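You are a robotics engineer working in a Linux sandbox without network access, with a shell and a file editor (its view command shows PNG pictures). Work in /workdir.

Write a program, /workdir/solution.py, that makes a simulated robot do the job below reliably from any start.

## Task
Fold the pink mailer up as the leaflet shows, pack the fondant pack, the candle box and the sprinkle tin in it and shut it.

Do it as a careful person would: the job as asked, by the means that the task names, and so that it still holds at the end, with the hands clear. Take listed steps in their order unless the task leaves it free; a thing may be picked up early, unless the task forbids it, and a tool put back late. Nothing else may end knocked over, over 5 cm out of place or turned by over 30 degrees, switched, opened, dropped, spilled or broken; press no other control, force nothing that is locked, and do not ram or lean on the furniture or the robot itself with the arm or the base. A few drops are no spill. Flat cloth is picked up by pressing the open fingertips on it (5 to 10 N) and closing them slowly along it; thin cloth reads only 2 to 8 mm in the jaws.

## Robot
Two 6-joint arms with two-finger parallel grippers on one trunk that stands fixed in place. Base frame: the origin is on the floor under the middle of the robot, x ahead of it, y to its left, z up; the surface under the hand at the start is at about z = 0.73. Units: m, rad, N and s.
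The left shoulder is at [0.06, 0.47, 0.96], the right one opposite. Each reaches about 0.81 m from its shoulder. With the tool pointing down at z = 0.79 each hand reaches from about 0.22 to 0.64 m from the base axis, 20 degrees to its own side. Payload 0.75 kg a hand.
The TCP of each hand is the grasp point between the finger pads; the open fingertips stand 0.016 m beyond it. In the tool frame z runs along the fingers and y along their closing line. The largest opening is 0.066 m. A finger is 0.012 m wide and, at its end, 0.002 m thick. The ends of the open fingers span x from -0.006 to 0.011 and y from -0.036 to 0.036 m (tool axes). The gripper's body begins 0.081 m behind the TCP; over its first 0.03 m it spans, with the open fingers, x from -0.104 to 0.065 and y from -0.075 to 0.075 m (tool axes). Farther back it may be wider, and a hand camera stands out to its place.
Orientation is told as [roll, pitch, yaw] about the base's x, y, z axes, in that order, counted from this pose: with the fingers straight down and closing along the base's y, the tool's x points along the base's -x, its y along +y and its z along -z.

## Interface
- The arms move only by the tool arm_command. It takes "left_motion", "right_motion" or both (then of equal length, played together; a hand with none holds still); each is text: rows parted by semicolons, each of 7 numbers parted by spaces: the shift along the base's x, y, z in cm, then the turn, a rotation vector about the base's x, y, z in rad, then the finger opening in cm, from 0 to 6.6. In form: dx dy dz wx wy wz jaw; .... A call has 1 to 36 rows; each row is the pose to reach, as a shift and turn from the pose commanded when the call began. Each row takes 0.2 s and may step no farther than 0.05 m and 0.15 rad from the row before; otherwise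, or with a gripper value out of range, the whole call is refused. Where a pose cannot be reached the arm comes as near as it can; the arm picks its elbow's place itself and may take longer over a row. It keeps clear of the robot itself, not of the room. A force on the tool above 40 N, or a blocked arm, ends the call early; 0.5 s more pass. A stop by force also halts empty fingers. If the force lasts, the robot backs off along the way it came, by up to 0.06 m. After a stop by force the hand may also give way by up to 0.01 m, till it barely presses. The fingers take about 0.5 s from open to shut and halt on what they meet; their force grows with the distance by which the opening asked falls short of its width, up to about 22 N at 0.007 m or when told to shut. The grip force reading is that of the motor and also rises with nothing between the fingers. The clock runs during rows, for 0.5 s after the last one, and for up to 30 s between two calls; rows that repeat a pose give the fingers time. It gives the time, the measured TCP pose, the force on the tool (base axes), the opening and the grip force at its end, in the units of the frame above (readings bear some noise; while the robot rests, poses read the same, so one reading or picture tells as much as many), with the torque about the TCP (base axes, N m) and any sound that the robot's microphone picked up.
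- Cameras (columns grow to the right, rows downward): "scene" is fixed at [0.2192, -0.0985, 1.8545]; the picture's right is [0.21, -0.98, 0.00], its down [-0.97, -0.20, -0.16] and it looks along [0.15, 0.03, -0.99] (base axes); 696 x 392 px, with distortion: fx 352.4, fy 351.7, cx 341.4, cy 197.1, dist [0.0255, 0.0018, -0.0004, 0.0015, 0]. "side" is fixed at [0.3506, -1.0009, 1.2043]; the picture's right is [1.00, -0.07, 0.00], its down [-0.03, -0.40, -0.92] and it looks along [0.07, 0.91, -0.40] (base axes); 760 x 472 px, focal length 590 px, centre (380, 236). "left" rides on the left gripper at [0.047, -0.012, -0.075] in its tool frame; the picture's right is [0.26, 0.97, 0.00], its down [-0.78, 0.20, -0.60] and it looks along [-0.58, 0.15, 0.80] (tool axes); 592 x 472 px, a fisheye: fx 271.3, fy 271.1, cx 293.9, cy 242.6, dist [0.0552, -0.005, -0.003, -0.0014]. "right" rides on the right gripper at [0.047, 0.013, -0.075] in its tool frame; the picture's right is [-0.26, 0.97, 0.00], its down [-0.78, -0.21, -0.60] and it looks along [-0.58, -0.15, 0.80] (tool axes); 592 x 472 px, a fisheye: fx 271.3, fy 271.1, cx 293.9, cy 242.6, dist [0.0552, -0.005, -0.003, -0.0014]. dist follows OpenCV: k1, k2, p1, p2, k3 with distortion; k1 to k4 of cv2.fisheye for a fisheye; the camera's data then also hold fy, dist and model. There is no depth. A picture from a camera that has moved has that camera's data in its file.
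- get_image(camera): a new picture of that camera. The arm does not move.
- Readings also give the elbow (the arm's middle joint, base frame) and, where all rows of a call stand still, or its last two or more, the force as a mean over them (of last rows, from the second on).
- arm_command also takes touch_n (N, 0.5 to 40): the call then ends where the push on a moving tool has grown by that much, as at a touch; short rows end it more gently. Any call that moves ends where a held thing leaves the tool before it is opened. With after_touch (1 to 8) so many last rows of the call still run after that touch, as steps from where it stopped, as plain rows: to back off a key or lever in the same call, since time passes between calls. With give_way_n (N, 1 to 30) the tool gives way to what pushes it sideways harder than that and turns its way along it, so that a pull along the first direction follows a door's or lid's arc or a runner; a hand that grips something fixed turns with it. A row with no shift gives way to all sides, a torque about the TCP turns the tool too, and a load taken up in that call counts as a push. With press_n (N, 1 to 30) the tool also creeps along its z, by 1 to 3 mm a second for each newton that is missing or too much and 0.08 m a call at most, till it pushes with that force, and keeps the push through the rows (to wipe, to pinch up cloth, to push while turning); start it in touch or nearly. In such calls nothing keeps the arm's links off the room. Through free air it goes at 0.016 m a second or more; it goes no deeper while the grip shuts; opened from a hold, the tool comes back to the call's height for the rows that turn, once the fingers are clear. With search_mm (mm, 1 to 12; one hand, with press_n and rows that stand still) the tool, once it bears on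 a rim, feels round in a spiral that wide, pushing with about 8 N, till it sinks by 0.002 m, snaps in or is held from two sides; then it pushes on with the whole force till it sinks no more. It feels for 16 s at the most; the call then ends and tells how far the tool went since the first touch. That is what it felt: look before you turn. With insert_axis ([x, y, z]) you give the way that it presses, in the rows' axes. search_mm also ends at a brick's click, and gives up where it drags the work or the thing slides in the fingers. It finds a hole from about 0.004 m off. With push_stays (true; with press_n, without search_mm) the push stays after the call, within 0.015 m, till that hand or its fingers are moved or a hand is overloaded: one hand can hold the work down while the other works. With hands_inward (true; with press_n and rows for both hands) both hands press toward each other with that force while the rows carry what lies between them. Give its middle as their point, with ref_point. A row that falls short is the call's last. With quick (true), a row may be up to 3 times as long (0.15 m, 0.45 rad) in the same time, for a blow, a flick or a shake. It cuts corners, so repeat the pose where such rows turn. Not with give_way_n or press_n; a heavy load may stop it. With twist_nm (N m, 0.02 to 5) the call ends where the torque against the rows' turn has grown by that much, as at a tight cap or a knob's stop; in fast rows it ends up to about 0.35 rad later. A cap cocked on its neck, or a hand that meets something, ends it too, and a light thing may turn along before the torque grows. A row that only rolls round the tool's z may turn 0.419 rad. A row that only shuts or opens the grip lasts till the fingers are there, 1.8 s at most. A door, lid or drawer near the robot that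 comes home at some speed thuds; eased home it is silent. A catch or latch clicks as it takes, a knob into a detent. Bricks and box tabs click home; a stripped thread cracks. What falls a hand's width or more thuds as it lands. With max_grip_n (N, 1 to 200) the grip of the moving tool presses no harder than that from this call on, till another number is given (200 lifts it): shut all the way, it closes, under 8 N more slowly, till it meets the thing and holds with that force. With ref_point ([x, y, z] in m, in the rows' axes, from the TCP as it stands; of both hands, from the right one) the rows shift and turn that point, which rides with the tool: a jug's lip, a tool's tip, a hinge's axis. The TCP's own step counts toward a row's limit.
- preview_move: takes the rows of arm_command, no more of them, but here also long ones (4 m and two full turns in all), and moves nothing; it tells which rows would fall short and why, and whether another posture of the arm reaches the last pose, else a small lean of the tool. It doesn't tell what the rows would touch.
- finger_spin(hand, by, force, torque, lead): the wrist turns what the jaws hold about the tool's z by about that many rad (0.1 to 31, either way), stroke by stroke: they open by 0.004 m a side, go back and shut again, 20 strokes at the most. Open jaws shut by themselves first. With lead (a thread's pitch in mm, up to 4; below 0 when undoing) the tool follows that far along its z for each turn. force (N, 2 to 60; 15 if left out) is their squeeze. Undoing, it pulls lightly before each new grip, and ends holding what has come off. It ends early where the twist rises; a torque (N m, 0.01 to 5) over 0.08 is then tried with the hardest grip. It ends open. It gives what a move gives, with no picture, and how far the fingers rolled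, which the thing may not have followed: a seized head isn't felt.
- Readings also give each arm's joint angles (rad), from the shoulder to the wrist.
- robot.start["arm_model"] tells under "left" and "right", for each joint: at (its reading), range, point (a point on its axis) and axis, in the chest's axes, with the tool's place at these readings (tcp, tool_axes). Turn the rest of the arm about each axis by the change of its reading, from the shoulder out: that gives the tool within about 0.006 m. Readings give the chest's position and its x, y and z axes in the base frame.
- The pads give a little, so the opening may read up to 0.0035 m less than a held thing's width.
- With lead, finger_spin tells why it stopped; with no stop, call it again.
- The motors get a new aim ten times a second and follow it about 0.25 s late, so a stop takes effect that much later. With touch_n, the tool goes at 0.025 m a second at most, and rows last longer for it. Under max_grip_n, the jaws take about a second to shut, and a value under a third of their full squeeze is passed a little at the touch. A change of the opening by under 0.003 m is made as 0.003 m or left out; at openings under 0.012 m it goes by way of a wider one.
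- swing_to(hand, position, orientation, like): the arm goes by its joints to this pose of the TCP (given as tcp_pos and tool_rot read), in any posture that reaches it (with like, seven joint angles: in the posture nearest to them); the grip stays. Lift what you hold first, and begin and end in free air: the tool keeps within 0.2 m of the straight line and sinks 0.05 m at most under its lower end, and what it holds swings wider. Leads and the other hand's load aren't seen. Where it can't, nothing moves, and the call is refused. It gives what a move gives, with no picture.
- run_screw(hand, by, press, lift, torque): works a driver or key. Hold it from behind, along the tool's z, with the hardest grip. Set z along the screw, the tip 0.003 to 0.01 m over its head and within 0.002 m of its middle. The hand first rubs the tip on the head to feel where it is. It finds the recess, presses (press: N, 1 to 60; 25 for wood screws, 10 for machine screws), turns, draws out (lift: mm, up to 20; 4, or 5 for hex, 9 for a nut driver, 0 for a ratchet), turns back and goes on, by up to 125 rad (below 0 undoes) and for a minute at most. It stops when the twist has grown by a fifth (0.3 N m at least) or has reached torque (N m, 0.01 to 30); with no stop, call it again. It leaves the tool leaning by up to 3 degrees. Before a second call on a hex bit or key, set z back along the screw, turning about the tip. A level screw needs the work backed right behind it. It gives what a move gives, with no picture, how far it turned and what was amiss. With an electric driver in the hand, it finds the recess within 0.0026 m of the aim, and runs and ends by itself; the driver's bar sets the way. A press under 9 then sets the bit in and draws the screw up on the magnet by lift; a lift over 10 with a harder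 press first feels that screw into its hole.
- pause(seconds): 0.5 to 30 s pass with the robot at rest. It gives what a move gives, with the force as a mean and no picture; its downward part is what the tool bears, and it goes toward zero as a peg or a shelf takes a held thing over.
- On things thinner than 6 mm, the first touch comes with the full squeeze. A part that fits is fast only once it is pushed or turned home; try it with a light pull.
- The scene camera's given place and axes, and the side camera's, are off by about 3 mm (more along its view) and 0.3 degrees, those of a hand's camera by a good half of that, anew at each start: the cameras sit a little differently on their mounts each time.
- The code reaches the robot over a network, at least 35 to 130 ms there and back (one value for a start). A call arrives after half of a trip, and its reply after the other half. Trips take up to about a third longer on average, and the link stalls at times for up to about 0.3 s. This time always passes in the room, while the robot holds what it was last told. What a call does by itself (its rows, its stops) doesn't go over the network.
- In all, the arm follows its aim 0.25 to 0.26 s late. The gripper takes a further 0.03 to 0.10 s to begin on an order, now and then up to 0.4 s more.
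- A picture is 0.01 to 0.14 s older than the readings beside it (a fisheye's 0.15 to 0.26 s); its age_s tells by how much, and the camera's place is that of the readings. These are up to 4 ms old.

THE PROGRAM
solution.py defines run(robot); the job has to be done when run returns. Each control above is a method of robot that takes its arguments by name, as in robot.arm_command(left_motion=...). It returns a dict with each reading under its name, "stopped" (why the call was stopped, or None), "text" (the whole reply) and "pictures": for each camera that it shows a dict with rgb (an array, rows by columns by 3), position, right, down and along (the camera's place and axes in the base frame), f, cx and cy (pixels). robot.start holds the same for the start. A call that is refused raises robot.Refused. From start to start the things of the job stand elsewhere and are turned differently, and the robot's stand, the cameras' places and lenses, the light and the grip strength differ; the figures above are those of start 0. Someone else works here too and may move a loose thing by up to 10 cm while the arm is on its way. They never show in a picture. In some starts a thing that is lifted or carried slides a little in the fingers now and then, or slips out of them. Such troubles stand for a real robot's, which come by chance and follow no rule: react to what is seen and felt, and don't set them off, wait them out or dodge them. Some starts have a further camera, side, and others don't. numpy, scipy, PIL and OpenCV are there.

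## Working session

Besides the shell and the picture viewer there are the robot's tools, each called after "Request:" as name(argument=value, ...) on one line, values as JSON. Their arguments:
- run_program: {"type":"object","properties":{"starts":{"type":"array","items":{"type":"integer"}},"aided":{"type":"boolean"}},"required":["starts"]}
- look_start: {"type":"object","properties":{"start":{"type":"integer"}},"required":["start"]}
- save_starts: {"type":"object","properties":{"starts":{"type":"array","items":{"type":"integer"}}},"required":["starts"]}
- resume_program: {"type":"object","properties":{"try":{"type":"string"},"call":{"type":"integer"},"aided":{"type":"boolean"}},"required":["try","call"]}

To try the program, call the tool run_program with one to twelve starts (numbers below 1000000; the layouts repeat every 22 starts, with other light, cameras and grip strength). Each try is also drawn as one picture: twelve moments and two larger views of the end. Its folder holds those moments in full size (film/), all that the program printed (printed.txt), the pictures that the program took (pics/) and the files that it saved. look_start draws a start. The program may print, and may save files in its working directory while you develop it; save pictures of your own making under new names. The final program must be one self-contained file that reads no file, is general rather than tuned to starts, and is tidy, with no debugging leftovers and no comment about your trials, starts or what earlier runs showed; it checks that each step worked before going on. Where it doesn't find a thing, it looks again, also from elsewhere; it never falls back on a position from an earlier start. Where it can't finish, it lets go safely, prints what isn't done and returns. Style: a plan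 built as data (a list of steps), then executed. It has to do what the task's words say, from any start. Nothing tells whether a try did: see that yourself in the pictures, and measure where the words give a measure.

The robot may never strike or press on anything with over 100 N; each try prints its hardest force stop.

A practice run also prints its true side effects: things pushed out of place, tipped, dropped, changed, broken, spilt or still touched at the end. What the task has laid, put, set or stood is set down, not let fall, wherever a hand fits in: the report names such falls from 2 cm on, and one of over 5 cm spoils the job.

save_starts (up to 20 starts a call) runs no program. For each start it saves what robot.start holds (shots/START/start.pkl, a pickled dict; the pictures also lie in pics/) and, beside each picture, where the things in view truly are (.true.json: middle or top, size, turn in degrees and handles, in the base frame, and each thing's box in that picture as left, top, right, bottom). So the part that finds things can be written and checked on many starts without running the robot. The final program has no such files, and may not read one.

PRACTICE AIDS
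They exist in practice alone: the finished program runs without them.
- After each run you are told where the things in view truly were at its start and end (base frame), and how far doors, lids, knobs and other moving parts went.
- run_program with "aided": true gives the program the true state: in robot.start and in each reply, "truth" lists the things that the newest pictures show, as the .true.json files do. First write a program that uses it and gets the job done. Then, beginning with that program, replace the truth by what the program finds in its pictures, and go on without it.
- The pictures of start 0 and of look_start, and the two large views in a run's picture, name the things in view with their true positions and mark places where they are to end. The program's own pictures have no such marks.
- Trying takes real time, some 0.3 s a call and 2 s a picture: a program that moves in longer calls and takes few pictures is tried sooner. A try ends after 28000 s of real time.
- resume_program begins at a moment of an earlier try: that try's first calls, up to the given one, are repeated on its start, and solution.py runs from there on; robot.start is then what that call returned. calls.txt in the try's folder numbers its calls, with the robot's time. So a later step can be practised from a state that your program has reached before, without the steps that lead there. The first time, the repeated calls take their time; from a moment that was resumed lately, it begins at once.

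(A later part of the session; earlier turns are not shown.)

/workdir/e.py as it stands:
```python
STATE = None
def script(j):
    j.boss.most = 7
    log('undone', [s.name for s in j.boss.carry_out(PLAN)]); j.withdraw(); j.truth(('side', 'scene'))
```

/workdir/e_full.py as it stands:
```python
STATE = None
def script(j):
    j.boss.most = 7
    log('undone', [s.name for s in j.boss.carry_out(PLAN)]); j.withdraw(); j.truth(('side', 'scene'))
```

```bash
cd /workdir && wc -l src/*.py dev.py e.py e_full.py build.sh 2>/dev/null; cat build.sh; cat src/p1*.py
```

```text
   124 src/dev.py
   235 src/p1.py
   288 src/p2.py
   260 src/p3.py
   785 src/p4.py
   155 src/p5.py
     4 e.py
     4 e_full.py
     1 build.sh
  1856 total
cd /workdir; cat src/p1.py src/p2.py src/p3.py src/p4.py src/p5.py src/dev.py e.py > solution.py; python3 -m py_compile solution.py
"""Folds the pink mailer up, packs the three goods in it and shuts it.

Places on the mailer are given in its own frame: u towards the lid, v to its left, w up from the table.
"""
import math
from collections import namedtuple
from contextlib import suppress
from functools import cached_property, partial

import cv2
import numpy as np
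from scipy.ndimage import map_coordinates
from scipy.spatial.transform import Rotation

DEG = math.pi / 180
TABLE = 0.730
HALF = 0.0014                                   # half the card's thickness
OPEN = 0.066
TIP = np.array([0.004, 0, 0.016])               # midway between the fingertips, in the tool frame
DOWN = np.diag([-1.0, 1, -1])
U, V, W = np.eye(3)
ZERO = np.zeros(3)
HANDS = ('left', 'right')

Good = namedtuple('Good', 'length width hues saturation lean')      # lean: of the hand that carries it
GOODS = {'candle box': Good(0.085, 0.045, (195, 235), 0.25, 25), 'fondant pack': Good(0.075, 0.046, (68, 125), 0.22, 26),
         'sprinkle tin': Good(0.05, 0.05, (39, 58), 0.46, 32)}
GOODS_HEIGHT = 0.017
BOARD = np.array([0.065, 0.14, 0.008])          # half the width and length, and the height, of the board under the goods


class Failed(Exception):
    """A step could not be brought about."""


class Missed(Failed):
    """A step's motions went as planned and left the hand free, but the card is not as it should be."""


# ---------------------------------------------------------------- geometry

def vec(*values):
    return np.array(values, float)


def unit(v):
    return np.asarray(v, float) / np.linalg.norm(v)


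def cos_sin(degrees):
    return math.cos(degrees * DEG), math.sin(degrees * DEG)


def turn(axis, angle):
    """The rotation about a unit axis."""
    k = np.array([[0, -axis[2], axis[1]], [axis[2], 0, -axis[0]], [-axis[1], axis[0], 0]])
    return np.eye(3) + math.sin(angle) * k + (1 - math.cos(angle)) * k @ k


def from_rotvec(v):
    return Rotation.from_rotvec(v).as_matrix()


def to_rotvec(rot):
    return Rotation.from_matrix(rot).as_rotvec()


def nearest_rotation(columns):
    a, _, b = np.linalg.svd(np.array(columns, float).T)
    return a @ b


def lean(towards, degrees):
    """The direction that leans from the vertical towards a level one."""
    c, s = cos_sin(degrees)
    return c * W + s * unit(towards)


def tool_axes(wrist, eye):
    """The tool's orientation with the wrist, and the camera, to these sides of the fingertips."""
    z = -unit(wrist)
    x = unit(eye - z * (eye @ z))
    return np.c_[x, np.cross(z, x), z]


# ---------------------------------------------------------------- the blank

def blank_panels():
    """Name: (parent, a point of the crease, its axis, outline), as the blank lies flat."""
    def box(u0, u1, v0, v1):
        return [(u0, v0), (u1, v0), (u1, v1), (u0, v1)]

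    def corner(v, first):
        return [(0.292 + 0.022 * c, v + 0.022 * s) for c, s in (cos_sin(first + 30 * k) for k in range(4))]

    ear = np.array([(.0625, .09), (.0625, .141), (.066, .145), (.114, .145), (.128, .12), (.1305, .09)])
    wing = np.array([(.135, .082), (.139, .102), (.148, .117), (.162, .131), (.183, .146), (.218, .146), (.24, .082)])
    inner = np.array([(-.0565, .173), (.0565, .173), (.054, .2445), (-.054, .2445)])
    tuck = [(.2467, -.078)] + corner(-.056, -90) + corner(.056, 0) + [(.2467, .078)]
    panels = {'base': (None, ZERO, V, box(-.059, .059, -.093, .093)),
              'front': ('base', -.059 * U, V, box(-.132, -.059, -.09, .09)),
              'back': ('base', .059 * U, -V, box(.059, .132, -.09, .09)),
              'lid': ('back', .132 * U, -V, box(.132, .2467, -.082, .082)),
              'tuck': ('lid', .2467 * U, -V, tuck)}
    for side, s in (('left', 1), ('right', -1)):
        panels.update({
            side + ' front ear': ('front', s * .09 * V, s * U, ear * (-1, s)),
            side + ' back ear': ('back', s * .09 * V, s * U, ear * (1, s)),
            side + ' wing': ('lid', s * .082 * V, s * U, wing * (1, s)),
            side + ' outer': ('base', s * .093 * V, s * U, box(-.0598, .0598, s * .093, s * .1663)),
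            side + ' top': (side + ' outer', s * .1663 * V, s * U, box(-.0565, .0565, s * .1663, s * .173)),
            side + ' inner': (side + ' top', s * .173 * V, s * U, inner * (1, s))})
    return panels


class Blank:
    """The blank as jointed slabs. Its state is x, y, z, yaw, pitch, roll and the angle of each crease."""

    def __init__(self):
        self.panels = blank_panels()
        self.names = list(self.panels)
        self.index = {name: 5 + k for k, name in enumerate(self.names) if k}
        self.size = 5 + len(self.names)
        self.moved_by = np.zeros((len(self.names), self.size))
        self.planes = np.tile([0, 0, 1, HALF], (len(self.names), 12, 1))
        self.planes[:, 1, 2] = -1
        self.plane_is_cut = np.zeros((len(self.names), 12), bool)
        samples = []
        for k, (name, (parent, _, _, outline)) in enumerate(self.panels.items()):
            self.moved_by[k, :6] = 1
            if parent:
                self.moved_by[k] = self.moved_by[self.names.index(parent)]
                self.moved_by[k, 5 + k] = 1
            creases = [(p, axis) for n, (owner, p, axis, _) in self.panels.items() if owner and name in (n, owner)]
            corners = np.c_[np.array(outline), np.zeros(len(outline))]
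            for e, (a, b) in enumerate(zip(corners, np.roll(corners, -1, 0))):
                out = np.cross(unit(b - a), W)
                out *= np.sign(out @ (a - corners.mean(0)))
                cut = all(np.linalg.norm(np.cross((a + b) / 2 - p, axis)) > 1e-4 for p, axis in creases)
                self.planes[k, 2 + e] = *out, out @ a
                self.plane_is_cut[k, 2 + e] = cut
                count = max(1, int(np.linalg.norm(b - a) / 0.004))
                for point in a + (b - a) * (np.arange(count)[:, None] + 0.5) / count:
                    if not (point[0] < -.13 and abs(point[1]) < .012):      # the thumb notch
                        samples.append((k, point, out))
        self.owner, self.points, self.outward = (np.array(column) for column in zip(*samples))

    def place(self, x):
        """Each panel's rotation and shift, and the twist (axis, shift at the origin) of each state variable."""
        rot, origin = np.eye(3), x[:3]
        twists = [np.r_[ZERO, axis] for axis in np.eye(3)]
        for axis, angle in zip((W, V, U), x[3:6]):
            twists.append(np.r_[rot @ axis, np.cross(origin, rot @ axis)])
            rot = rot @ turn(axis, angle)
        rots, shifts = [rot], [origin]
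        for name in self.names[1:]:
            parent, point, axis, _ = self.panels[name]
            rot, shift = rots[self.names.index(parent)], shifts[self.names.index(parent)]
            fold = turn(axis, x[self.index[name]])
            twists.append(np.r_[rot @ axis, np.cross(rot @ point + shift, rot @ axis)])
            rots.append(rot @ fold)
            shifts.append(shift + rot @ (point - fold @ point))
        return np.array(rots), np.array(shifts), np.array(twists)

    def cast(self, rots, shifts, origin, rays):
        """How far each ray goes till it meets the card, and whether it meets a pink face there."""
        depth, pink = np.full(len(rays), np.inf), np.zeros(len(rays), bool)
        for planes, is_cut, rot, shift in zip(self.planes, self.plane_is_cut, rots, shifts):
            slope = rays @ (rot @ planes[:, :3].T) + 1e-12
            reach = (planes[:, 3] - planes[:, :3] @ ((origin - shift) @ rot)) / slope
            entries = np.where(slope < 0, reach, -np.inf)
            entry = entries.max(1)
            hit = (entry > 0) & (entry < np.where(slope > 0, reach, np.inf).min(1)) & (entry < depth)
            depth[hit], pink[hit] = entry[hit], ~is_cut[entries[hit].argmax(1)]
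        return depth, pink


BLANK = Blank()


# ---------------------------------------------------------------- the arms

class Chain:
    """The kinematics of one arm."""
    JOINTS = [0, 1, 3, 4, 5, 6]

    def __init__(self, model, chest):
        self.home, self.points, self.axes, self.limits = (
            np.array(model[key], float)[self.JOINTS] for key in ('at', 'point', 'axis', 'range'))
        self.points += chest
        self.axes /= np.linalg.norm(self.axes, axis=1)[:, None]
        self.tcp, self.rot = np.array(model['tcp']) + chest, nearest_rotation(model['tool_axes'])

    def joints(self, q):
        """The TCP, the tool's axes, and each joint's point and axis."""
        rot, shift, points, axes = np.eye(3), ZERO, [], []
        for point, axis, angle in zip(self.points, self.axes, q - self.home):
            points.append(rot @ point + shift)
            axes.append(rot @ axis)
            step = turn(axis, angle)
            rot, shift = rot @ step, shift + rot @ (point - step @ point)
        return rot @ self.tcp + shift, rot @ self.rot, np.array(points), np.array(axes)

    def forward(self, q):
        return self.joints(q)[:2]

    def jacobian(self, q):
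        tcp, rot, points, axes = self.joints(q)
        return tcp, rot, np.vstack([np.cross(axes, tcp - points).T, axes.T])

    def inverse(self, tcp, rot, q, damping=1e-5, steps=40):
        q = np.array(q, float)
        for _ in range(steps):
            now, rot_now, jac = self.jacobian(q)
            error = np.r_[tcp - now, to_rotvec(rot @ rot_now.T)]
            if np.abs(error).max() < 1e-5:
                break
            step = jac.T @ np.linalg.solve(jac @ jac.T + damping * np.eye(6), error)
            q += step * min(1, 0.4 / np.abs(step).max())
        return q

    def posture(self, tcp, rot):
        """Joint angles for a pose, elbow up and forearm not upside down; None if it is out of reach."""
        wrist = tcp - 0.2 * rot[:, 2] - self.points[1]
        ahead = self.points[4] - self.points[1]
        waist = self.home[0] + math.atan2(wrist[1], wrist[0]) - math.atan2(ahead[1], ahead[0])
        for roll in (0, 2, -2):
            q = self.inverse(tcp, rot, [waist, 0.4, 1.3, 0, 1.3, waist + roll], 1e-4, 80)
            if (math.cos(q[3]) * np.sign(q[4]) < -0.6) != (q[4] < 0):
                q[3:] = q[3] + math.pi, -q[4], q[5] + math.pi
            q = self.inverse(tcp, rot, (q + math.pi) % (2 * math.pi) - math.pi)
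            within = np.all(q > self.limits[:, 0]) and np.all(q < self.limits[:, 1])
            if within and np.linalg.norm(self.forward(q)[0] - tcp) < 1e-3:
                return q
        return None
```

```bash
cd /workdir && cat src/p3*.py
```

```text
# ---------------------------------------------------------------- moving

Pose = namedtuple('Pose', 'tip rot jaw push')


def pose(point, wrist, eye, jaw=0.0, push=ZERO, finger=None):
    """A hand's pose. With finger, the fingertip on that side is at the point, otherwise the middle of both."""
    rot = tool_axes(wrist, eye)
    if finger is not None:
        point = point - rot[:, 1] * np.sign(rot[:, 1] @ finger) * jaw / 2
    return Pose(point, rot, jaw, push)


def between(a, b, count):
    """So many poses from just after a up to b."""
    rotation = to_rotvec(b.rot @ a.rot.T)
    return [Pose(a.tip + f * (b.tip - a.tip), from_rotvec(f * rotation) @ a.rot, a.jaw + f * (b.jaw - a.jaw),
                 a.push + f * (b.push - a.push)) for f in np.arange(1, count + 1) / count]


def moved(p, by):
    return p._replace(tip=p.tip + by)


def apart(a, b):
    return np.linalg.norm(b.tip - a.tip), np.linalg.norm(to_rotvec(b.rot @ a.rot.T))


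def other(hand):
    return HANDS[1 - HANDS.index(hand)]


def block(middle, half, yaw=0.0):
    """The planes (normal, offset) round an upright box."""
    normals = np.tile(np.vstack([np.eye(3), -np.eye(3)]) @ turn(W, yaw).T, (2, 1))
    return np.c_[normals, normals @ middle + np.tile(half, 4)]


class Arm:
    """One arm. It is led in true places; its orders make up for the joints' offsets, sag, friction and softness."""
    STIFFNESS = vec(75, 185, 210, 80, 120, 20)

    def __init__(self, name, start, tracker):
        self.name, self.tracker = name, tracker
        self.chain = Chain(start['arm_model'][name], np.array(start['chest position']))
        self.read(start)
        self.jaw, self.slack = self.gap, np.zeros((2, 6))
        self.load = np.zeros((0, 4))            # what it holds, as balls in the tool frame
        self.rest_on_readings()

    def read(self, reply):
        self.tcp = np.array(reply[self.name + '_tcp_pos'])
        self.rot = Rotation.from_euler('xyz', reply[self.name + '_tool_rot']).as_matrix() @ DOWN
        self.q = self.chain.inverse(self.tcp, self.rot, np.array(reply[self.name + '_joint angles'])[Chain.JOINTS], 1e-3, 2)
        self.gap, self.squeeze = reply[self.name + '_finger_gap'], reply[self.name + '_finger_force']
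        self.force = np.array(reply[self.name + '_ft_force'])  # DEV

    def rest_on_readings(self):
        self.order = Pose(self.tcp, self.rot, self.jaw, ZERO)
        self.aim, self.push = self.q.copy(), ZERO
        self.heading = np.zeros(6)

    @property
    def offsets(self):
        return self.tracker.x[self.tracker.offsets[self.name]]

    def pose_at(self, q):
        tcp, rot = self.chain.forward(q + self.offsets)
        return Pose(tcp + rot @ TIP, rot, self.jaw, self.push)

    def next_order(self, goal):
        q = self.chain.inverse(goal.tip - goal.rot @ TIP, goal.rot, self.aim + self.offsets) - self.offsets
        self.heading = np.clip(self.heading + (q - self.aim) / 0.0015, -1, 1)
        self.aim, self.jaw, self.push = q, goal.jaw, goal.push
        points = self.chain.joints(q)[2]
        reach = np.linalg.norm((points[4] - points[1])[:2])
        friction = (vec(.0055, .003 + .022 * reach, .0065, .002, .002, .002) + self.slack[1]) * self.heading
        sag = vec(0, -.04 * reach, -.008, 0, 0, 0) + self.slack[0]
        load = self.chain.jacobian(q)[2].T @ np.r_[goal.push, np.cross(goal.rot @ TIP, goal.push)] / self.STIFFNESS
        return Pose(*self.chain.forward(q + friction + sag + load), goal.jaw, ZERO)

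    def learn(self, gain):
        """Puts what the free arm is off its aim down to sag and friction, half each."""
        miss = gain / 2 * np.clip(self.aim - self.q, -0.012, 0.012) * (abs(self.heading) > 0.9)
        self.slack = np.clip(self.slack + (miss, miss * self.heading), -0.012, 0.012)


class Room:
    """What one arm has to keep clear of. The arms are taken as balls, all else as convex blocks."""
    FINGER = np.array([(.004, .003, .011, .007), (.005, .006, -.002, .01), (.006, .009, -.018, .014), (.005, .012, -.038, .02),
                       (.003, .012, -.062, .027)])
    BODY = np.array([(0, y, -.096, .03) for y in (-.055, -.02, .02, .055)] + [
        (.044, 0, -.082, .034), (-.05, 0, -.105, .033), (-.082, 0, -.105, .033), (0, 0, -.14, .045), (0, 0, -.19, .045)])
    FIXED = [block((0.5, 0, 0.6), (1, 1.5, TABLE - 0.6)), block((0, 0, 0.8), (0.18, 0.6, 0.035)),
             block((0.06, 0.47, 0.9), (0.08, 0.08, 0.08)), block((0.06, -0.47, 0.9), (0.08, 0.08, 0.08)),
             block((0.9, 0, 0.7), (0.22, 1, 0.3))]

    def __init__(self, rig, hand, jaw):
        self.arm, self.jaw, mate = rig.arms[hand], jaw, rig.arms[other(hand)]
        self.mate = self.balls(mate, mate.q + mate.offsets, mate.gap)
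        rots, shifts, _ = BLANK.place(rig.tracker.x)
        normals = BLANK.planes[..., :3] @ rots.transpose(0, 2, 1)
        panels = np.dstack([normals, BLANK.planes[..., 3] + np.einsum('pij,pj->pi', normals, shifts)])
        self.blocks = np.array([*panels, *self.FIXED, *rig.obstacles])

    def balls(self, arm, q, jaw):
        tcp, rot, joints, _ = arm.chain.joints(q)
        finger = self.FINGER + (0, jaw / 2, 0, 0)
        hand = np.vstack([finger, finger * (1, -1, 1, 1), self.BODY, arm.load])
        forearm = np.c_[np.linspace(joints[2], joints[4], 8), [0.04] * 8]
        return np.vstack([np.c_[hand[:, :3] @ rot.T + tcp, hand[:, 3]], forearm])

    def clearances(self, q):
        """From each block, and from the other arm."""
        balls = self.balls(self.arm, q, self.jaw)
        blocks = (self.blocks[..., :3] @ balls[:, :3].T - self.blocks[..., 3:]).max(1)
        mate = np.linalg.norm(self.mate[:, None, :3] - balls[:, :3], axis=2) - self.mate[:, 3:]
        return np.r_[(blocks - balls[:, 3]).min(1), (mate - balls[:, 3]).min() - 0.03]

    def ease(self, p):
        """How far (about in m) a pose is from the arm's limits and from the plate between the arms."""
        chain = self.arm.chain
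        q = chain.posture(p.tip - p.rot @ TIP, p.rot)
        if q is None:
            return -1
        joints, balls, plate = chain.joints(q)[2], self.balls(self.arm, q, p.jaw), self.FIXED[1]
        return min(0.6 - np.linalg.norm(joints[4] - joints[1]), 0.2 * np.min(abs(chain.limits.T - q)), 0.1 * abs(q[4]),
                   np.min((plate[:, :3] @ balls[:, :3].T - plate[:, 3:]).max(0) - balls[:, 3]))

    def route(self, start, goal):
        """A short chain of postures with free ways between them."""
        def free(a, b):
            return all(np.all(self.clearances(q) > need) for q in np.linspace(a, b, 2 + int(abs(b - a).max() / 0.03))[1:-1])

        need = np.minimum(self.clearances(start), self.clearances(goal)).clip(max=0.025) - 0.003
        if free(start, goal):
            return [start, goal]
        chance = np.random.default_rng(0)
        spread = vec(.5, .5, .5, .3, .4, .3) * chance.random((600, 1))
        stops = start + (goal - start) * chance.random((600, 1)) + spread * chance.standard_normal((600, 6))
        low, high = self.arm.chain.limits.T
        stops = [q for q in stops if np.all((q > low + 0.1) & (q < high - 0.1)) and q[4] > 0.3]
        stops = [q for q in stops if self.clearances(q).min() > 0.03]
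        stops.sort(key=lambda q: np.linalg.norm(q - start) + np.linalg.norm(q - goal))
        firsts, lasts = [], []
        for q in stops:
            from_start, to_goal = free(start, q), free(q, goal)
            if from_start and to_goal:
                return [start, q, goal]
            for a, b in [(q, b) for b in lasts[:8] if from_start] + [(a, q) for a in firsts[:8] if to_goal]:
                if free(a, b):
                    return [start, a, b, goal]
            firsts, lasts = firsts + [q] * from_start, lasts + [q] * to_goal
        raise Failed('no free way for the arm')


class Rig:
    """The robot, with the tracker that keeps its hands and the blank in one frame."""

    def __init__(self, robot):
        self.robot, self.tracker, self.obstacles, self.clicks = robot, Tracker(), [], 0
        self.arms = {hand: Arm(hand, robot.start, self.tracker) for hand in HANDS}

    def call(self, control, **arguments):
        try:
            reply = getattr(self.robot, control)(**arguments)
        except self.robot.Refused as refusal:
            raise Failed('%s was refused: %s' % (control, refusal)) from None
        if 'left_tcp_pos' in reply:
            for arm in self.arms.values():
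                arm.read(reply)
            self.clicks += sum(line.count('click') for line in reply['text'].splitlines() if line.startswith('heard'))
        return reply

    def view(self, camera):
        return View(camera, self.call('get_image', camera=camera)['pictures'][camera], self.arms.get(camera))

    def where(self, hand):
        return self.arms[hand].pose_at(self.arms[hand].q)

    def goal(self, hand):
        return self.arms[hand].pose_at(self.arms[hand].aim)

    def move(self, hand, goals, pace=0.04, stay=0, free=False, **options):
        """Goes through the poses, by pace metres a row. A move through free air also trims the arm's bias."""
        arm, last, orders = self.arms[hand], self.goal(hand), []
        order = arm.order
        for goal in goals:
            shift, angle = apart(last, goal)
            rows = max(shift / pace, angle / 0.13, np.linalg.norm(goal.push - last.push) / 3, 0.5)
            for step in between(last, goal, math.ceil(rows)):
                previous, order = order, arm.next_order(step)
                shift, angle = apart(previous, order)
                orders += between(previous, order, math.ceil(max(shift / 0.049, angle / 0.148, 0.5)))
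            last = goal
        orders += [order] * stay
        while orders:
            rows = []
            while orders and len(rows) < 36 and apart(arm.order, orders[0])[1] < 2.6:
                order = orders.pop(0)
                rows.append(np.r_[100 * (order.tip - arm.order.tip), to_rotvec(order.rot @ arm.order.rot.T),
                                  np.clip(100 * order.jaw, 0, 6.6)])
            motion = ';'.join(' '.join('%.4f' % value for value in row) for row in rows)
            reply = self.call('arm_command', **{hand + '_motion': motion}, **options)
            arm.order = order
            if reply['stopped'] or 'out of reach' in reply['text']:
                arm.rest_on_readings()
                raise Failed('the %s arm stopped short (%s)' % (hand, reply['stopped'] or 'out of reach'))
        if free:
            arm.learn(0.5)
        self.tracker.arm_moved(hand)

    def trim(self, hand, tolerance=0.0015):
        """Takes out what the tip, standing free, is still off its goal."""
        arm, goal = self.arms[hand], self.goal(hand)
        for _ in range(4):
            if apart(self.where(hand), goal)[0] > tolerance:
                arm.learn(0.5)
                arm.aim = arm.q.copy()
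                self.move(hand, [goal], stay=1)

    def travel(self, hand, goal):
        """Goes through free air to a pose, round whatever is in the way."""
        arm = self.arms[hand]
        q = arm.chain.posture(goal.tip - goal.rot @ TIP, goal.rot)
        if q is None:
            raise Failed('the %s arm cannot reach %s' % (hand, goal.tip.round(2)))
        stops = Room(self, hand, max(arm.jaw, goal.jaw)).route(arm.aim + arm.offsets, q)
        path = []
        for a, b in zip(stops, stops[1:]):
            leg = [arm.pose_at(q - arm.offsets)._replace(jaw=goal.jaw, push=ZERO) for q in np.linspace(a, b, 2 + int(abs(b - a).max() / 0.11))]
            if a[4] * b[4] < 0:                 # the wrist passes through straight, which only a swing does smoothly
                self.move(hand, path)
                arm.aim, path, leg = b - arm.offsets, [], leg[-1:] * 2
                self.swing(hand, arm.next_order(leg[0]._replace(jaw=arm.jaw)), arm.aim)
            path += leg[1:]
        self.move(hand, path, stay=2, free=True)

    def swing(self, hand, order, like):
        self.call('swing_to', hand=hand, position=list(order.tip), like=list(np.insert(like, 2, 0)),
                  orientation=list(Rotation.from_matrix(order.rot @ DOWN).as_euler('xyz')))
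        self.arms[hand].order = order

    def easiest(self, choices):
        """Of choices of a hand and its poses, the first that is easy for the arm, or else the least hard."""
        def ease(choice):
            hand, *poses = choice
            return min(0.02, *(Room(self, hand, p.jaw).ease(p) for p in poses))

        return max(choices, key=ease)

    def anchor(self, hand, lift=0.01):
        """Makes the arm's commanded pose a known one."""
        arm = self.arms[hand]
        order = Pose(arm.tcp + lift * W, arm.rot, arm.jaw, ZERO)
        self.swing(hand, order, arm.q)
        arm.rest_on_readings()
        arm.order = order
```

```bash
cd /workdir && sed -n 1,400p src/p4.py
```

```text
# ---------------------------------------------------------------- the job

SIDES = {'left': 1, 'right': -1}
ENDS = {'back': 1, 'front': -1}
PARKED = {'left': pose(vec(0.27, 0.22, 0.93), W, -U, OPEN), 'right': pose(vec(0.27, -0.5, 0.93), W, -U, OPEN)}
LOOKOUTS = [pose(vec(x, y, 1.0), W, -U, OPEN) for x, y in ((0.33, 0.22), (0.33, 0.05), (0.42, 0.3), (0.28, -0.02))]
EAR_STROKES = {         # the hand's azimuth, tilt and roll, the tip's height and its gap to the ear, at 0, 60 and 148 degrees
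    'right back ear': ((11, 0, -11), (52, 55, 62), (225, 212, 176), (0.02, 0.022, 0.027), (0.007, 0.003, 0.004)),
    'left back ear': ((8, 11, -14), (54, 51, 60), (220, 207, 182), (0.013, 0.017, 0.024), (0.008, 0.003, 0.005)),
    'right front ear': ((8, 8, 0), (40, 40, 42), (25, 10, -5), (0.015, 0.022, 0.028), (0.007, 0.003, 0.004)),
    'left front ear': ((8, 8, 0), (40, 40, 42), (25, 10, -5), (0.015, 0.022, 0.028), (0.007, 0.003, 0.004))}
WALL_STATES = [         # the angles of a side wall's three creases, from flat to rolled over
    (0, 0, 15), (15, 0, 15), (30, 0, 15), (44, 0, 17), (32, 25, 18), (46, 25, 18), (48, 48, 21), (55, 55, 45), (60, 55, 65),
    (75, 60, 85), (90, 76, 104)]
SWIVELS = {             # the edge to push, the way to push it and the point that the blank then turns about
    'left': (vec(0.27, -0.078, 0), V, vec(-0.044, 0, 0)), 'right': (vec(0.056, -0.215, 0), -U, vec(0.06, 0.105, 0))}


def ramp(x, *knots):
    """Linear interpolation through (x, value) knots."""
    return np.interp(x, *zip(*knots))


def wall_creases(side):
    return side + ' outer', side + ' top', side + ' inner'


def require(condition, trouble, kind=Failed):
    if not condition:
        raise kind(trouble)


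class Job:
    """What the robot can do to the mailer and the goods. Poses are in the mailer's frame; a place is x, y and yaw."""

    def __init__(self, robot):
        self.rig = Rig(robot)
        self.tracker = self.rig.tracker
        self.holding = None                     # the hold that keeps the mailer still
        self.at_work = ('back',)                # the creases that were last worked on
        self.locked = set()                     # the creases that a finished side wall keeps still
        self.clicks_before = {}                 # how many clicks were heard before each side wall was rolled over
        self.board = None
        self.goods = {}                         # where each good was last seen
        self.packed = {}                        # from where to where each packed good lies along v, and its top
        self.carried = None                     # the hand, the good in it and the pose that it was taken in

    @property
    def place(self):
        return self.tracker.x[[0, 1, 3]]

    def placed(self, p, place=None):
        x, y, yaw = self.place if place is None else place
        rot = turn(W, yaw)
        return Pose(vec(x, y, TABLE) + rot @ p.tip, rot @ p.rot, p.jaw, rot @ p.push)

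    def local(self, p):
        x, y, yaw = self.place
        rot = turn(W, -yaw)
        return Pose(rot @ (p.tip - vec(x, y, TABLE)), rot @ p.rot, p.jaw, rot @ p.push)

    def spot(self, panel, u, v, w=0.0, folds=None):
        """Where a point of the flat blank is with the creases as they are, or as given."""
        x = self.tracker.x.copy()
        x[:6] = 0, 0, HALF, 0, 0, 0
        for name, degrees in (folds or {}).items():
            x[BLANK.index[name]] = degrees * DEG
        rots, shifts, _ = BLANK.place(x)
        k = BLANK.names.index(panel)
        return rots[k] @ vec(u, v, w) + shifts[k]

    def go(self, hand, *poses, **options):
        self.rig.move(hand, [self.placed(p) for p in poses], **options)

    def travel(self, hand, *poses):
        for p in poses:
            self.rig.travel(hand, self.placed(p))

    def shift(self, hand, by, **options):
        """Lets off any push and moves by so much."""
        p = self.local(self.rig.goal(hand))._replace(push=ZERO)
        self.go(hand, p, moved(p, by), **options)

    def park(self, *hands):
        for hand in hands:
            if apart(self.rig.goal(hand), PARKED[hand])[0] > 0.02:
                self.rig.travel(hand, PARKED[hand])

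    def wait(self, seconds):
        self.rig.call('pause', seconds=seconds)

    def back_out(self, hand):
        """Lets go of anything and draws the hand back along its fingers."""
        arm = self.rig.arms[hand]
        arm.rest_on_readings()
        with suppress(Failed):
            self.rig.anchor(hand, 0.002)
        if self.carried and hand == self.carried[0]:
            self.put_back()
        p = self.rig.goal(hand)._replace(jaw=max(arm.gap, 0.028))
        if p.tip[2] < 0.92:
            self.rig.move(hand, [p] * 3 + [moved(p, 0.02 * W - 0.075 * p.rot[:, 2])], pace=0.015, max_grip_n=200)

    def withdraw(self):
        """Takes both hands away from wherever they are, the one that holds the mailer last."""
        hands = sorted(HANDS, key=lambda hand: self.holding is not None and hand == self.holding.hand)
        self.holding = None
        for hand in hands * 3:
            with suppress(Failed):
                if apart(self.rig.where(hand), PARKED[hand])[0] > 0.03:
                    with suppress(Failed):
                        self.back_out(hand)
                    self.park(hand)
                    self.rig.anchor(hand, 0.002)

    def recover(self):
        """After trouble, takes the hands away and sees anew where the mailer is and how it is folded."""
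        self.withdraw()
        before = self.tracker.x.copy(), self.tracker.cov.copy()
        self.find_mailer()
        before[0][[0, 1, 3]] = self.place
        self.tracker.x, self.tracker.cov = before
        self.tracker.loosen(0.01, 3)
        self.surround()
        self.refit(self.pictures())
        self.park(*HANDS)

    # ------------------------------------------------------------ looking

    def find_mailer(self, swing=45):
        """Finds the mailer afresh, with the hands parked."""
        views = self.pictures()
        for lookout in (None, *LOOKOUTS):
            if lookout:
                self.rig.travel('left', lookout)
                views[:2] = self.rig.view('scene'), self.rig.view('left')
            self.tracker.search(views[0], swing)
            fit = self.tracker.update(views[0])
            if fit.hits > max(40, fit.misses):
                self.tracker.update(*views[1:])
                return
        raise Failed('the mailer is not to be seen')

    def surround(self):
        """Brings each hand to where it sees the whole mailer from its side."""
        for hand in HANDS:
            sides = (turn(W, azimuth * DEG) @ V * SIDES[hand] for azimuth in (0, 15, -15))
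            self.rig.travel(*self.rig.easiest(
                (hand, pose(vec(*self.place[:2], TABLE + 0.17) + 0.28 * out, lean(out, 78), W, OPEN)) for out in sides))

    def pictures(self):
        return [self.rig.view(camera) for camera in ('scene', *HANDS)]

    def assume(self, panels, state):
        for panel, degrees in zip(panels, state):
            self.tracker.expect(panel, degrees, 5)

    def refit(self, views):
        """Seeks the mailer, and the angle of each crease that is free to move, afresh."""
        def vary(panels=(), state=()):
            tracker.x[BLANK.size:], tracker.cov = errors, cov.copy()
            tracker.loosen(0.006, 2, set(sum(groups, ())) - self.locked, 3)
            self.assume(panels, state)

        def search():
            vary()
            tracker.search(views[0])

        tracker = self.tracker
        errors, cov = tracker.x[BLANK.size:].copy(), tracker.cov.copy()
        groups = dict.fromkeys([self.at_work, ('back',), ('lid',), ('tuck',), ('front',), ('left wing',), ('right wing',)])
        for _ in range(2):
            fit = tracker.choose(views, [vary, search])
            for panels in filter(self.locked.isdisjoint, groups):
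                states = WALL_STATES if len(panels) > 1 else np.arange(0, 105, 13)[:, None]
                fit = tracker.choose(views, [vary, *(partial(vary, panels, state) for state in states)])
            if fit.good:
                break

    def doubt_state(self, before):
        """Fits everything afresh, from a state of the tracker. The mailer has to be about where it was."""
        self.tracker.x, self.tracker.cov = before
        place = self.place
        self.refit(self.pictures())
        require(np.all(abs(self.place - place) < (0.015, 0.015, 6 * DEG)), 'the mailer is not where it was')

    def look(self, *cameras):
        """Takes in new pictures. The mailer has to be about where and as it was."""
        before = self.tracker.x, self.tracker.cov
        fit = self.tracker.update(*(self.rig.view(camera) for camera in cameras))
        if fit.misses > max(fit.hits, 20):
            self.doubt_state(before)
            require(np.all(abs(self.tracker.x - before[0])[6:BLANK.size] < 20 * DEG), 'the mailer is not folded as it was')
        return fit

    def angles(self, panels):
        return vec(*map(self.tracker.angle, panels))

    def bending(self, *panels):
        """Notes that creases are about to be worked on, and gives their angles."""
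        self.at_work = panels
        return self.angles(panels)

    def measure(self, panels, *expected):
        """Looks how far creases are bent that should have come to rest at about these angles."""
        others = WALL_STATES if len(panels) > 1 else np.arange(expected[0] + 12, 0, -12)[:, None]
        self.assume(panels, expected)
        before = self.tracker.x, self.tracker.cov
        if not self.tracker.choose(self.pictures(), [partial(self.assume, panels, state) for state in (expected, *others)]).good:
            self.doubt_state(before)
        return self.angles(panels)

    def support(self, x, y):
        """The height of what a good rests on at a point outside the mailer."""
        if self.board is None:
            return TABLE + BOARD[2]
        offset = turn(W, -self.board[2])[:2, :2] @ (vec(x, y) - self.board[:2])
        return TABLE + BOARD[2] * np.all(abs(offset) < BOARD[:2])

    def sight(self, view, name):
        place = self.tracker.sight(view, GOODS[name], TABLE + BOARD[2] + GOODS_HEIGHT)
        return None if place is None else self.tracker.sight(view, GOODS[name], self.support(*place[:2]) + GOODS_HEIGHT)

    def find_goods(self, *names):
        missing = list(names)
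        for lookout in (None, *LOOKOUTS):
            if lookout:
                self.rig.travel('left', lookout)
            for camera in ('scene', 'left', 'right'):
                view = self.rig.view(camera)
                seen = {name: self.sight(view, name) for name in missing}
                self.goods.update({name: place for name, place in seen.items() if place is not None})
                missing = [name for name in missing if seen[name] is None]
                if not missing:
                    return self.note_obstacles()
        raise Failed('the %s is not to be seen' % missing[0])

    def note_obstacles(self, held=None):
        self.rig.obstacles = [block(vec(x, y, TABLE), (GOODS[name].length / 2, GOODS[name].width / 2, 0.026), yaw)
                              for name, (x, y, yaw) in self.goods.items() if name not in self.packed and name != held]

    def survey(self):
        """Finds the mailer, the goods and the board that they lie on in a row."""
        self.withdraw()
        for hand in HANDS:
            self.tracker.calibrate(self.rig.view(hand))
        self.find_mailer(180)
        self.find_goods(*GOODS)
        row = np.array(list(self.goods.values()))[:, :2]
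        across = np.linalg.svd(row - row.mean(0))[2][1]
        self.board = vec(*row.mean(0), math.atan2(across[1], across[0]))

    # ------------------------------------------------------------ holding the mailer

    def press_on(self, hand, point, wrist, eye, jaw, force, brace=ZERO):
        """Pins the mailer to the table under the fingertips. brace is a level push against the other hand's to come."""
        touch = pose(point + 0.005 * math.sqrt(1 - wrist[2] ** 2) * W, wrist, eye, jaw)
        self.travel(hand, moved(touch, 0.05 * (W + wrist)))
        self.look(hand)
        self.go(hand, moved(touch, 0.014 * W), free=True, stay=1)
        self.go(hand, touch, touch._replace(push=-force * W), touch._replace(push=brace - force * W), pace=0.008)
        self.tracker.loosen(0.002, 0.7)

    def let_go(self, hand):
        self.shift(hand, 0.05 * (W - self.local(self.rig.goal(hand)).rot[:, 2]))

    def hold_flap(self, hand, u, v, tilt, azimuth=15, brace=0):
        towards = turn(W, azimuth * DEG - self.place[2] / 2) @ V
        self.press_on(hand, vec(u, v, 2 * HALF), lean(towards, tilt), towards, 0.05, 17, brace * U)

    def hold_finished_wall(self, hand):
        self.press_on(hand, vec(-0.024, -0.082, 0.072), lean(-V, 36), -V, 0.036, 15)

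    def hold_ridge(self, hand):
        """Leans on the side wall next to the hand, from outside, so that the lid and its flaps pass."""
        out = SIDES[hand] * V
        self.press_on(hand, vec(-0.008, 0.0885 * out[1], 0.0745), lean(out, 66), W, OPEN, 22)

    def hold_back_wall(self, hand):
        """Pinches the back wall by its left corner, sets it upright and presses it to the table."""
        def astride(v, w):
            return moved(grip, vec(w / math.tan(self.tracker.angle('back') * DEG), v, w) - grip.tip * (0, 1, 1))._replace(jaw=OPEN)

        grip = pose(vec(0.058, 0.078, 0.066), lean(V, 78), -W)
        self.travel(hand, astride(0.165, 0.086))
        self.look(hand)
        self.go(hand, astride(0.165, 0.086), astride(0.078, 0.066), pace=0.02, stay=1, free=True)
        self.go(hand, grip._replace(jaw=0.012), grip, pace=0.004, stay=3)
        self.go(hand, grip._replace(push=-7 * W), stay=1)
        self.tracker.loosen(0.004, 3)
        require(self.measure(['back'], 90)[0] > 83, 'the back wall is not held upright')

    def let_go_of_back_wall(self, hand):
        grip = self.local(self.rig.goal(hand))._replace(push=ZERO)
        self.go(hand, grip, grip._replace(jaw=0.04), stay=2)
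        self.shift(hand, 0.08 * V + 0.03 * W, pace=0.02)
        if self.tracker.angle('right outer') < 80:
            self.tracker.expect('back', 78, 5)

    # ------------------------------------------------------------ moving the mailer

    def slide(self, path, force, place):
        """Slides the right hand's fingertips along a level path, pressing down, which should bring the blank to a place."""
        self.rig.move('right', path, pace=0.008, stay=1, press_n=force, insert_axis=[0, 0, -1])
        self.tracker.x[[0, 1, 3]] = place
        self.let_go('right')
        self.rig.anchor('right')
        self.park('right')
        self.find_mailer()

    def drag(self, x, y):
        """Drags the blank under the fingertips, without turning it."""
        place, (u, eye) = vec(x, y, self.place[2]), (0.095, -U) if self.tracker.angle('back') < 5 else (-0.008, U)
        self.press_on('right', vec(u, 0, 2 * HALF), lean(-U, 7), eye, 0.03, 4)
        held, way = self.rig.goal('right'), np.r_[place[:2] - self.place[:2], 0]
        self.slide([moved(held, f * way)._replace(push=held.push + 5 * unit(way)) for f in np.linspace(0, 1, 9)], 6, place)

    def swivel(self, place):
        """Turns the flat blank to a place by pushing one of its edges along the table."""
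        def swung(point, angle):
            return pivot + turn(W, angle) @ (point - pivot)

        edge, way, pivot = SWIVELS['left' if place[2] > self.place[2] else 'right']
        start = place[:2] + ((turn(W, place[2]) - turn(W, self.place[2])) @ pivot)[:2]
        if np.linalg.norm(self.place[:2] - start) > 0.025:
            self.drag(*start)
        by, eye = place[2] - self.place[2], turn(W, -self.place[2]) @ -U
        self.press_on('right', edge - 0.016 * way, W, eye, 0, 2)
        path = [self.placed(pose(swung(edge - 0.004 * way, angle), W, eye, 0, -2 * W)) for angle in np.linspace(0, by, 9)]
        self.slide(path, 2, vec(*self.placed(pose(swung(ZERO, by), W, eye)).tip[:2], place[2]))

    def carry(self, place):
        """Slides the box to a place by its front wall. It turns mostly where it is farthest from the goods."""
        def path(grip):
            shares = [(f * f if place[1] > start[1] else f * (2 - f), f) for f in np.linspace(0, 1, 13)]
            return [self.placed(moved(grip, lift * W), start + (g, g, f) * (place - start)) for g, f in shares]

        def roll(grip):
            q = chain.posture(path(grip)[0].tip - path(grip)[0].rot @ TIP, path(grip)[0].rot)
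            rolls = []
            for p in path(grip) if q is not None else ():
                q = chain.inverse(p.tip - p.rot @ TIP, p.rot, q)
                rolls.append(abs(q[5]))
            return max(rolls, default=np.inf)

        start, chain = self.place, self.rig.arms['right'].chain
        lift = 0.006 if self.tracker.angle('right outer') > 80 else 0.003
        grip = min((pose(self.spot('front', -0.107, 0.025), lean(-U, 5), eye) for eye in (V, -V)), key=roll)
        self.travel('right', moved(grip, 0.06 * W)._replace(jaw=0.03))
        self.look('right')
        self.go('right', grip._replace(jaw=0.03), stay=1, free=True)
        self.go('right', grip, stay=2)
        self.rig.move('right', path(grip), pace=0.015, stay=2)
        self.tracker.x[[0, 1, 3]] = place
        self.tracker.loosen(0.006, 4)
        self.tracker.expect('front', 86, 3)
        self.go('right', grip, grip._replace(jaw=0.03), stay=2)
        self.shift('right', 0.08 * W, stay=1)
        self.look('right', 'scene')

    # ------------------------------------------------------------ front and back wall

    def raise_edge(self, panel, u, v, aside, at, push, to):
        """Raises a panel by pushing one fingertip against its edge, towards the crease, and rising with it.

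        The finger comes down by aside from the edge. at(point, degrees) is its pose, push(degrees) its force.
        """
        def step(degrees, share=1.0, lift=0.0):
            edge = self.spot(panel, u, v, -HALF, {panel: degrees})
            inward = unit(np.cross(np.cross(hinge - edge, axis), -axis))
            p = at(edge, degrees)
            force = share * push(degrees) * inward + lift * np.cross(inward, axis)
            return self.tag(p._replace(tip=p.tip + depth * p.rot[:, 2], push=force), **{panel: degrees})

        _, hinge, axis, _ = BLANK.panels[panel]
        now = max(*self.bending(panel), 0)
        depth = np.clip(self.spot(panel, u, v, -HALF)[2], 0, 0.007)
        met = step(now, 0)
        start, beside = moved(met, aside), moved(met, -0.003 * unit(step(now).push * (1, 1, 0)))
        self.travel('right', moved(start, 0.07 * W))
        self.look('right')
        self.go('right', moved(start, (0.012 + depth) * W), free=True, stay=2)
        self.look('right')
        if depth < 0.007:
            self.go('right', start, start._replace(push=-7 * W), pace=0.004, stay=2)
            self.tracker.touch(self.rig.arms['right'], TIP + (at(ZERO, now).tip @ -met.rot), TABLE)
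        self.go('right', moved(start, 0.006 * W), moved(beside, 0.006 * W), pace=0.004, stay=1, free=True)
        self.rig.trim('right')
        self.go('right', beside._replace(push=-3 * W * (depth < 0.007)), pace=0.002, stay=2)
        self.go('right', step(now, 0.5, -1), pace=0.002, stay=1)
        self.go('right', step(now, 1, -1), stay=2)
        self.go('right', *(step(d, 1, min(3, (d - now) / 4)) for d in np.arange(now + 4, to + 2, 4)), pace=0.0035)
        self.wait(6)
        self.go('right', step(0.8 * to, 0.8, 2), step(0.67 * to, 0.6, 1), step(0.55 * to, 0.3), pace=0.004)
        self.shift('right', 0.25 * aside + 0.03 * W, pace=0.01)
        self.tracker.loosen(0.005, 1.5)

    def lift_back_wall(self):
```

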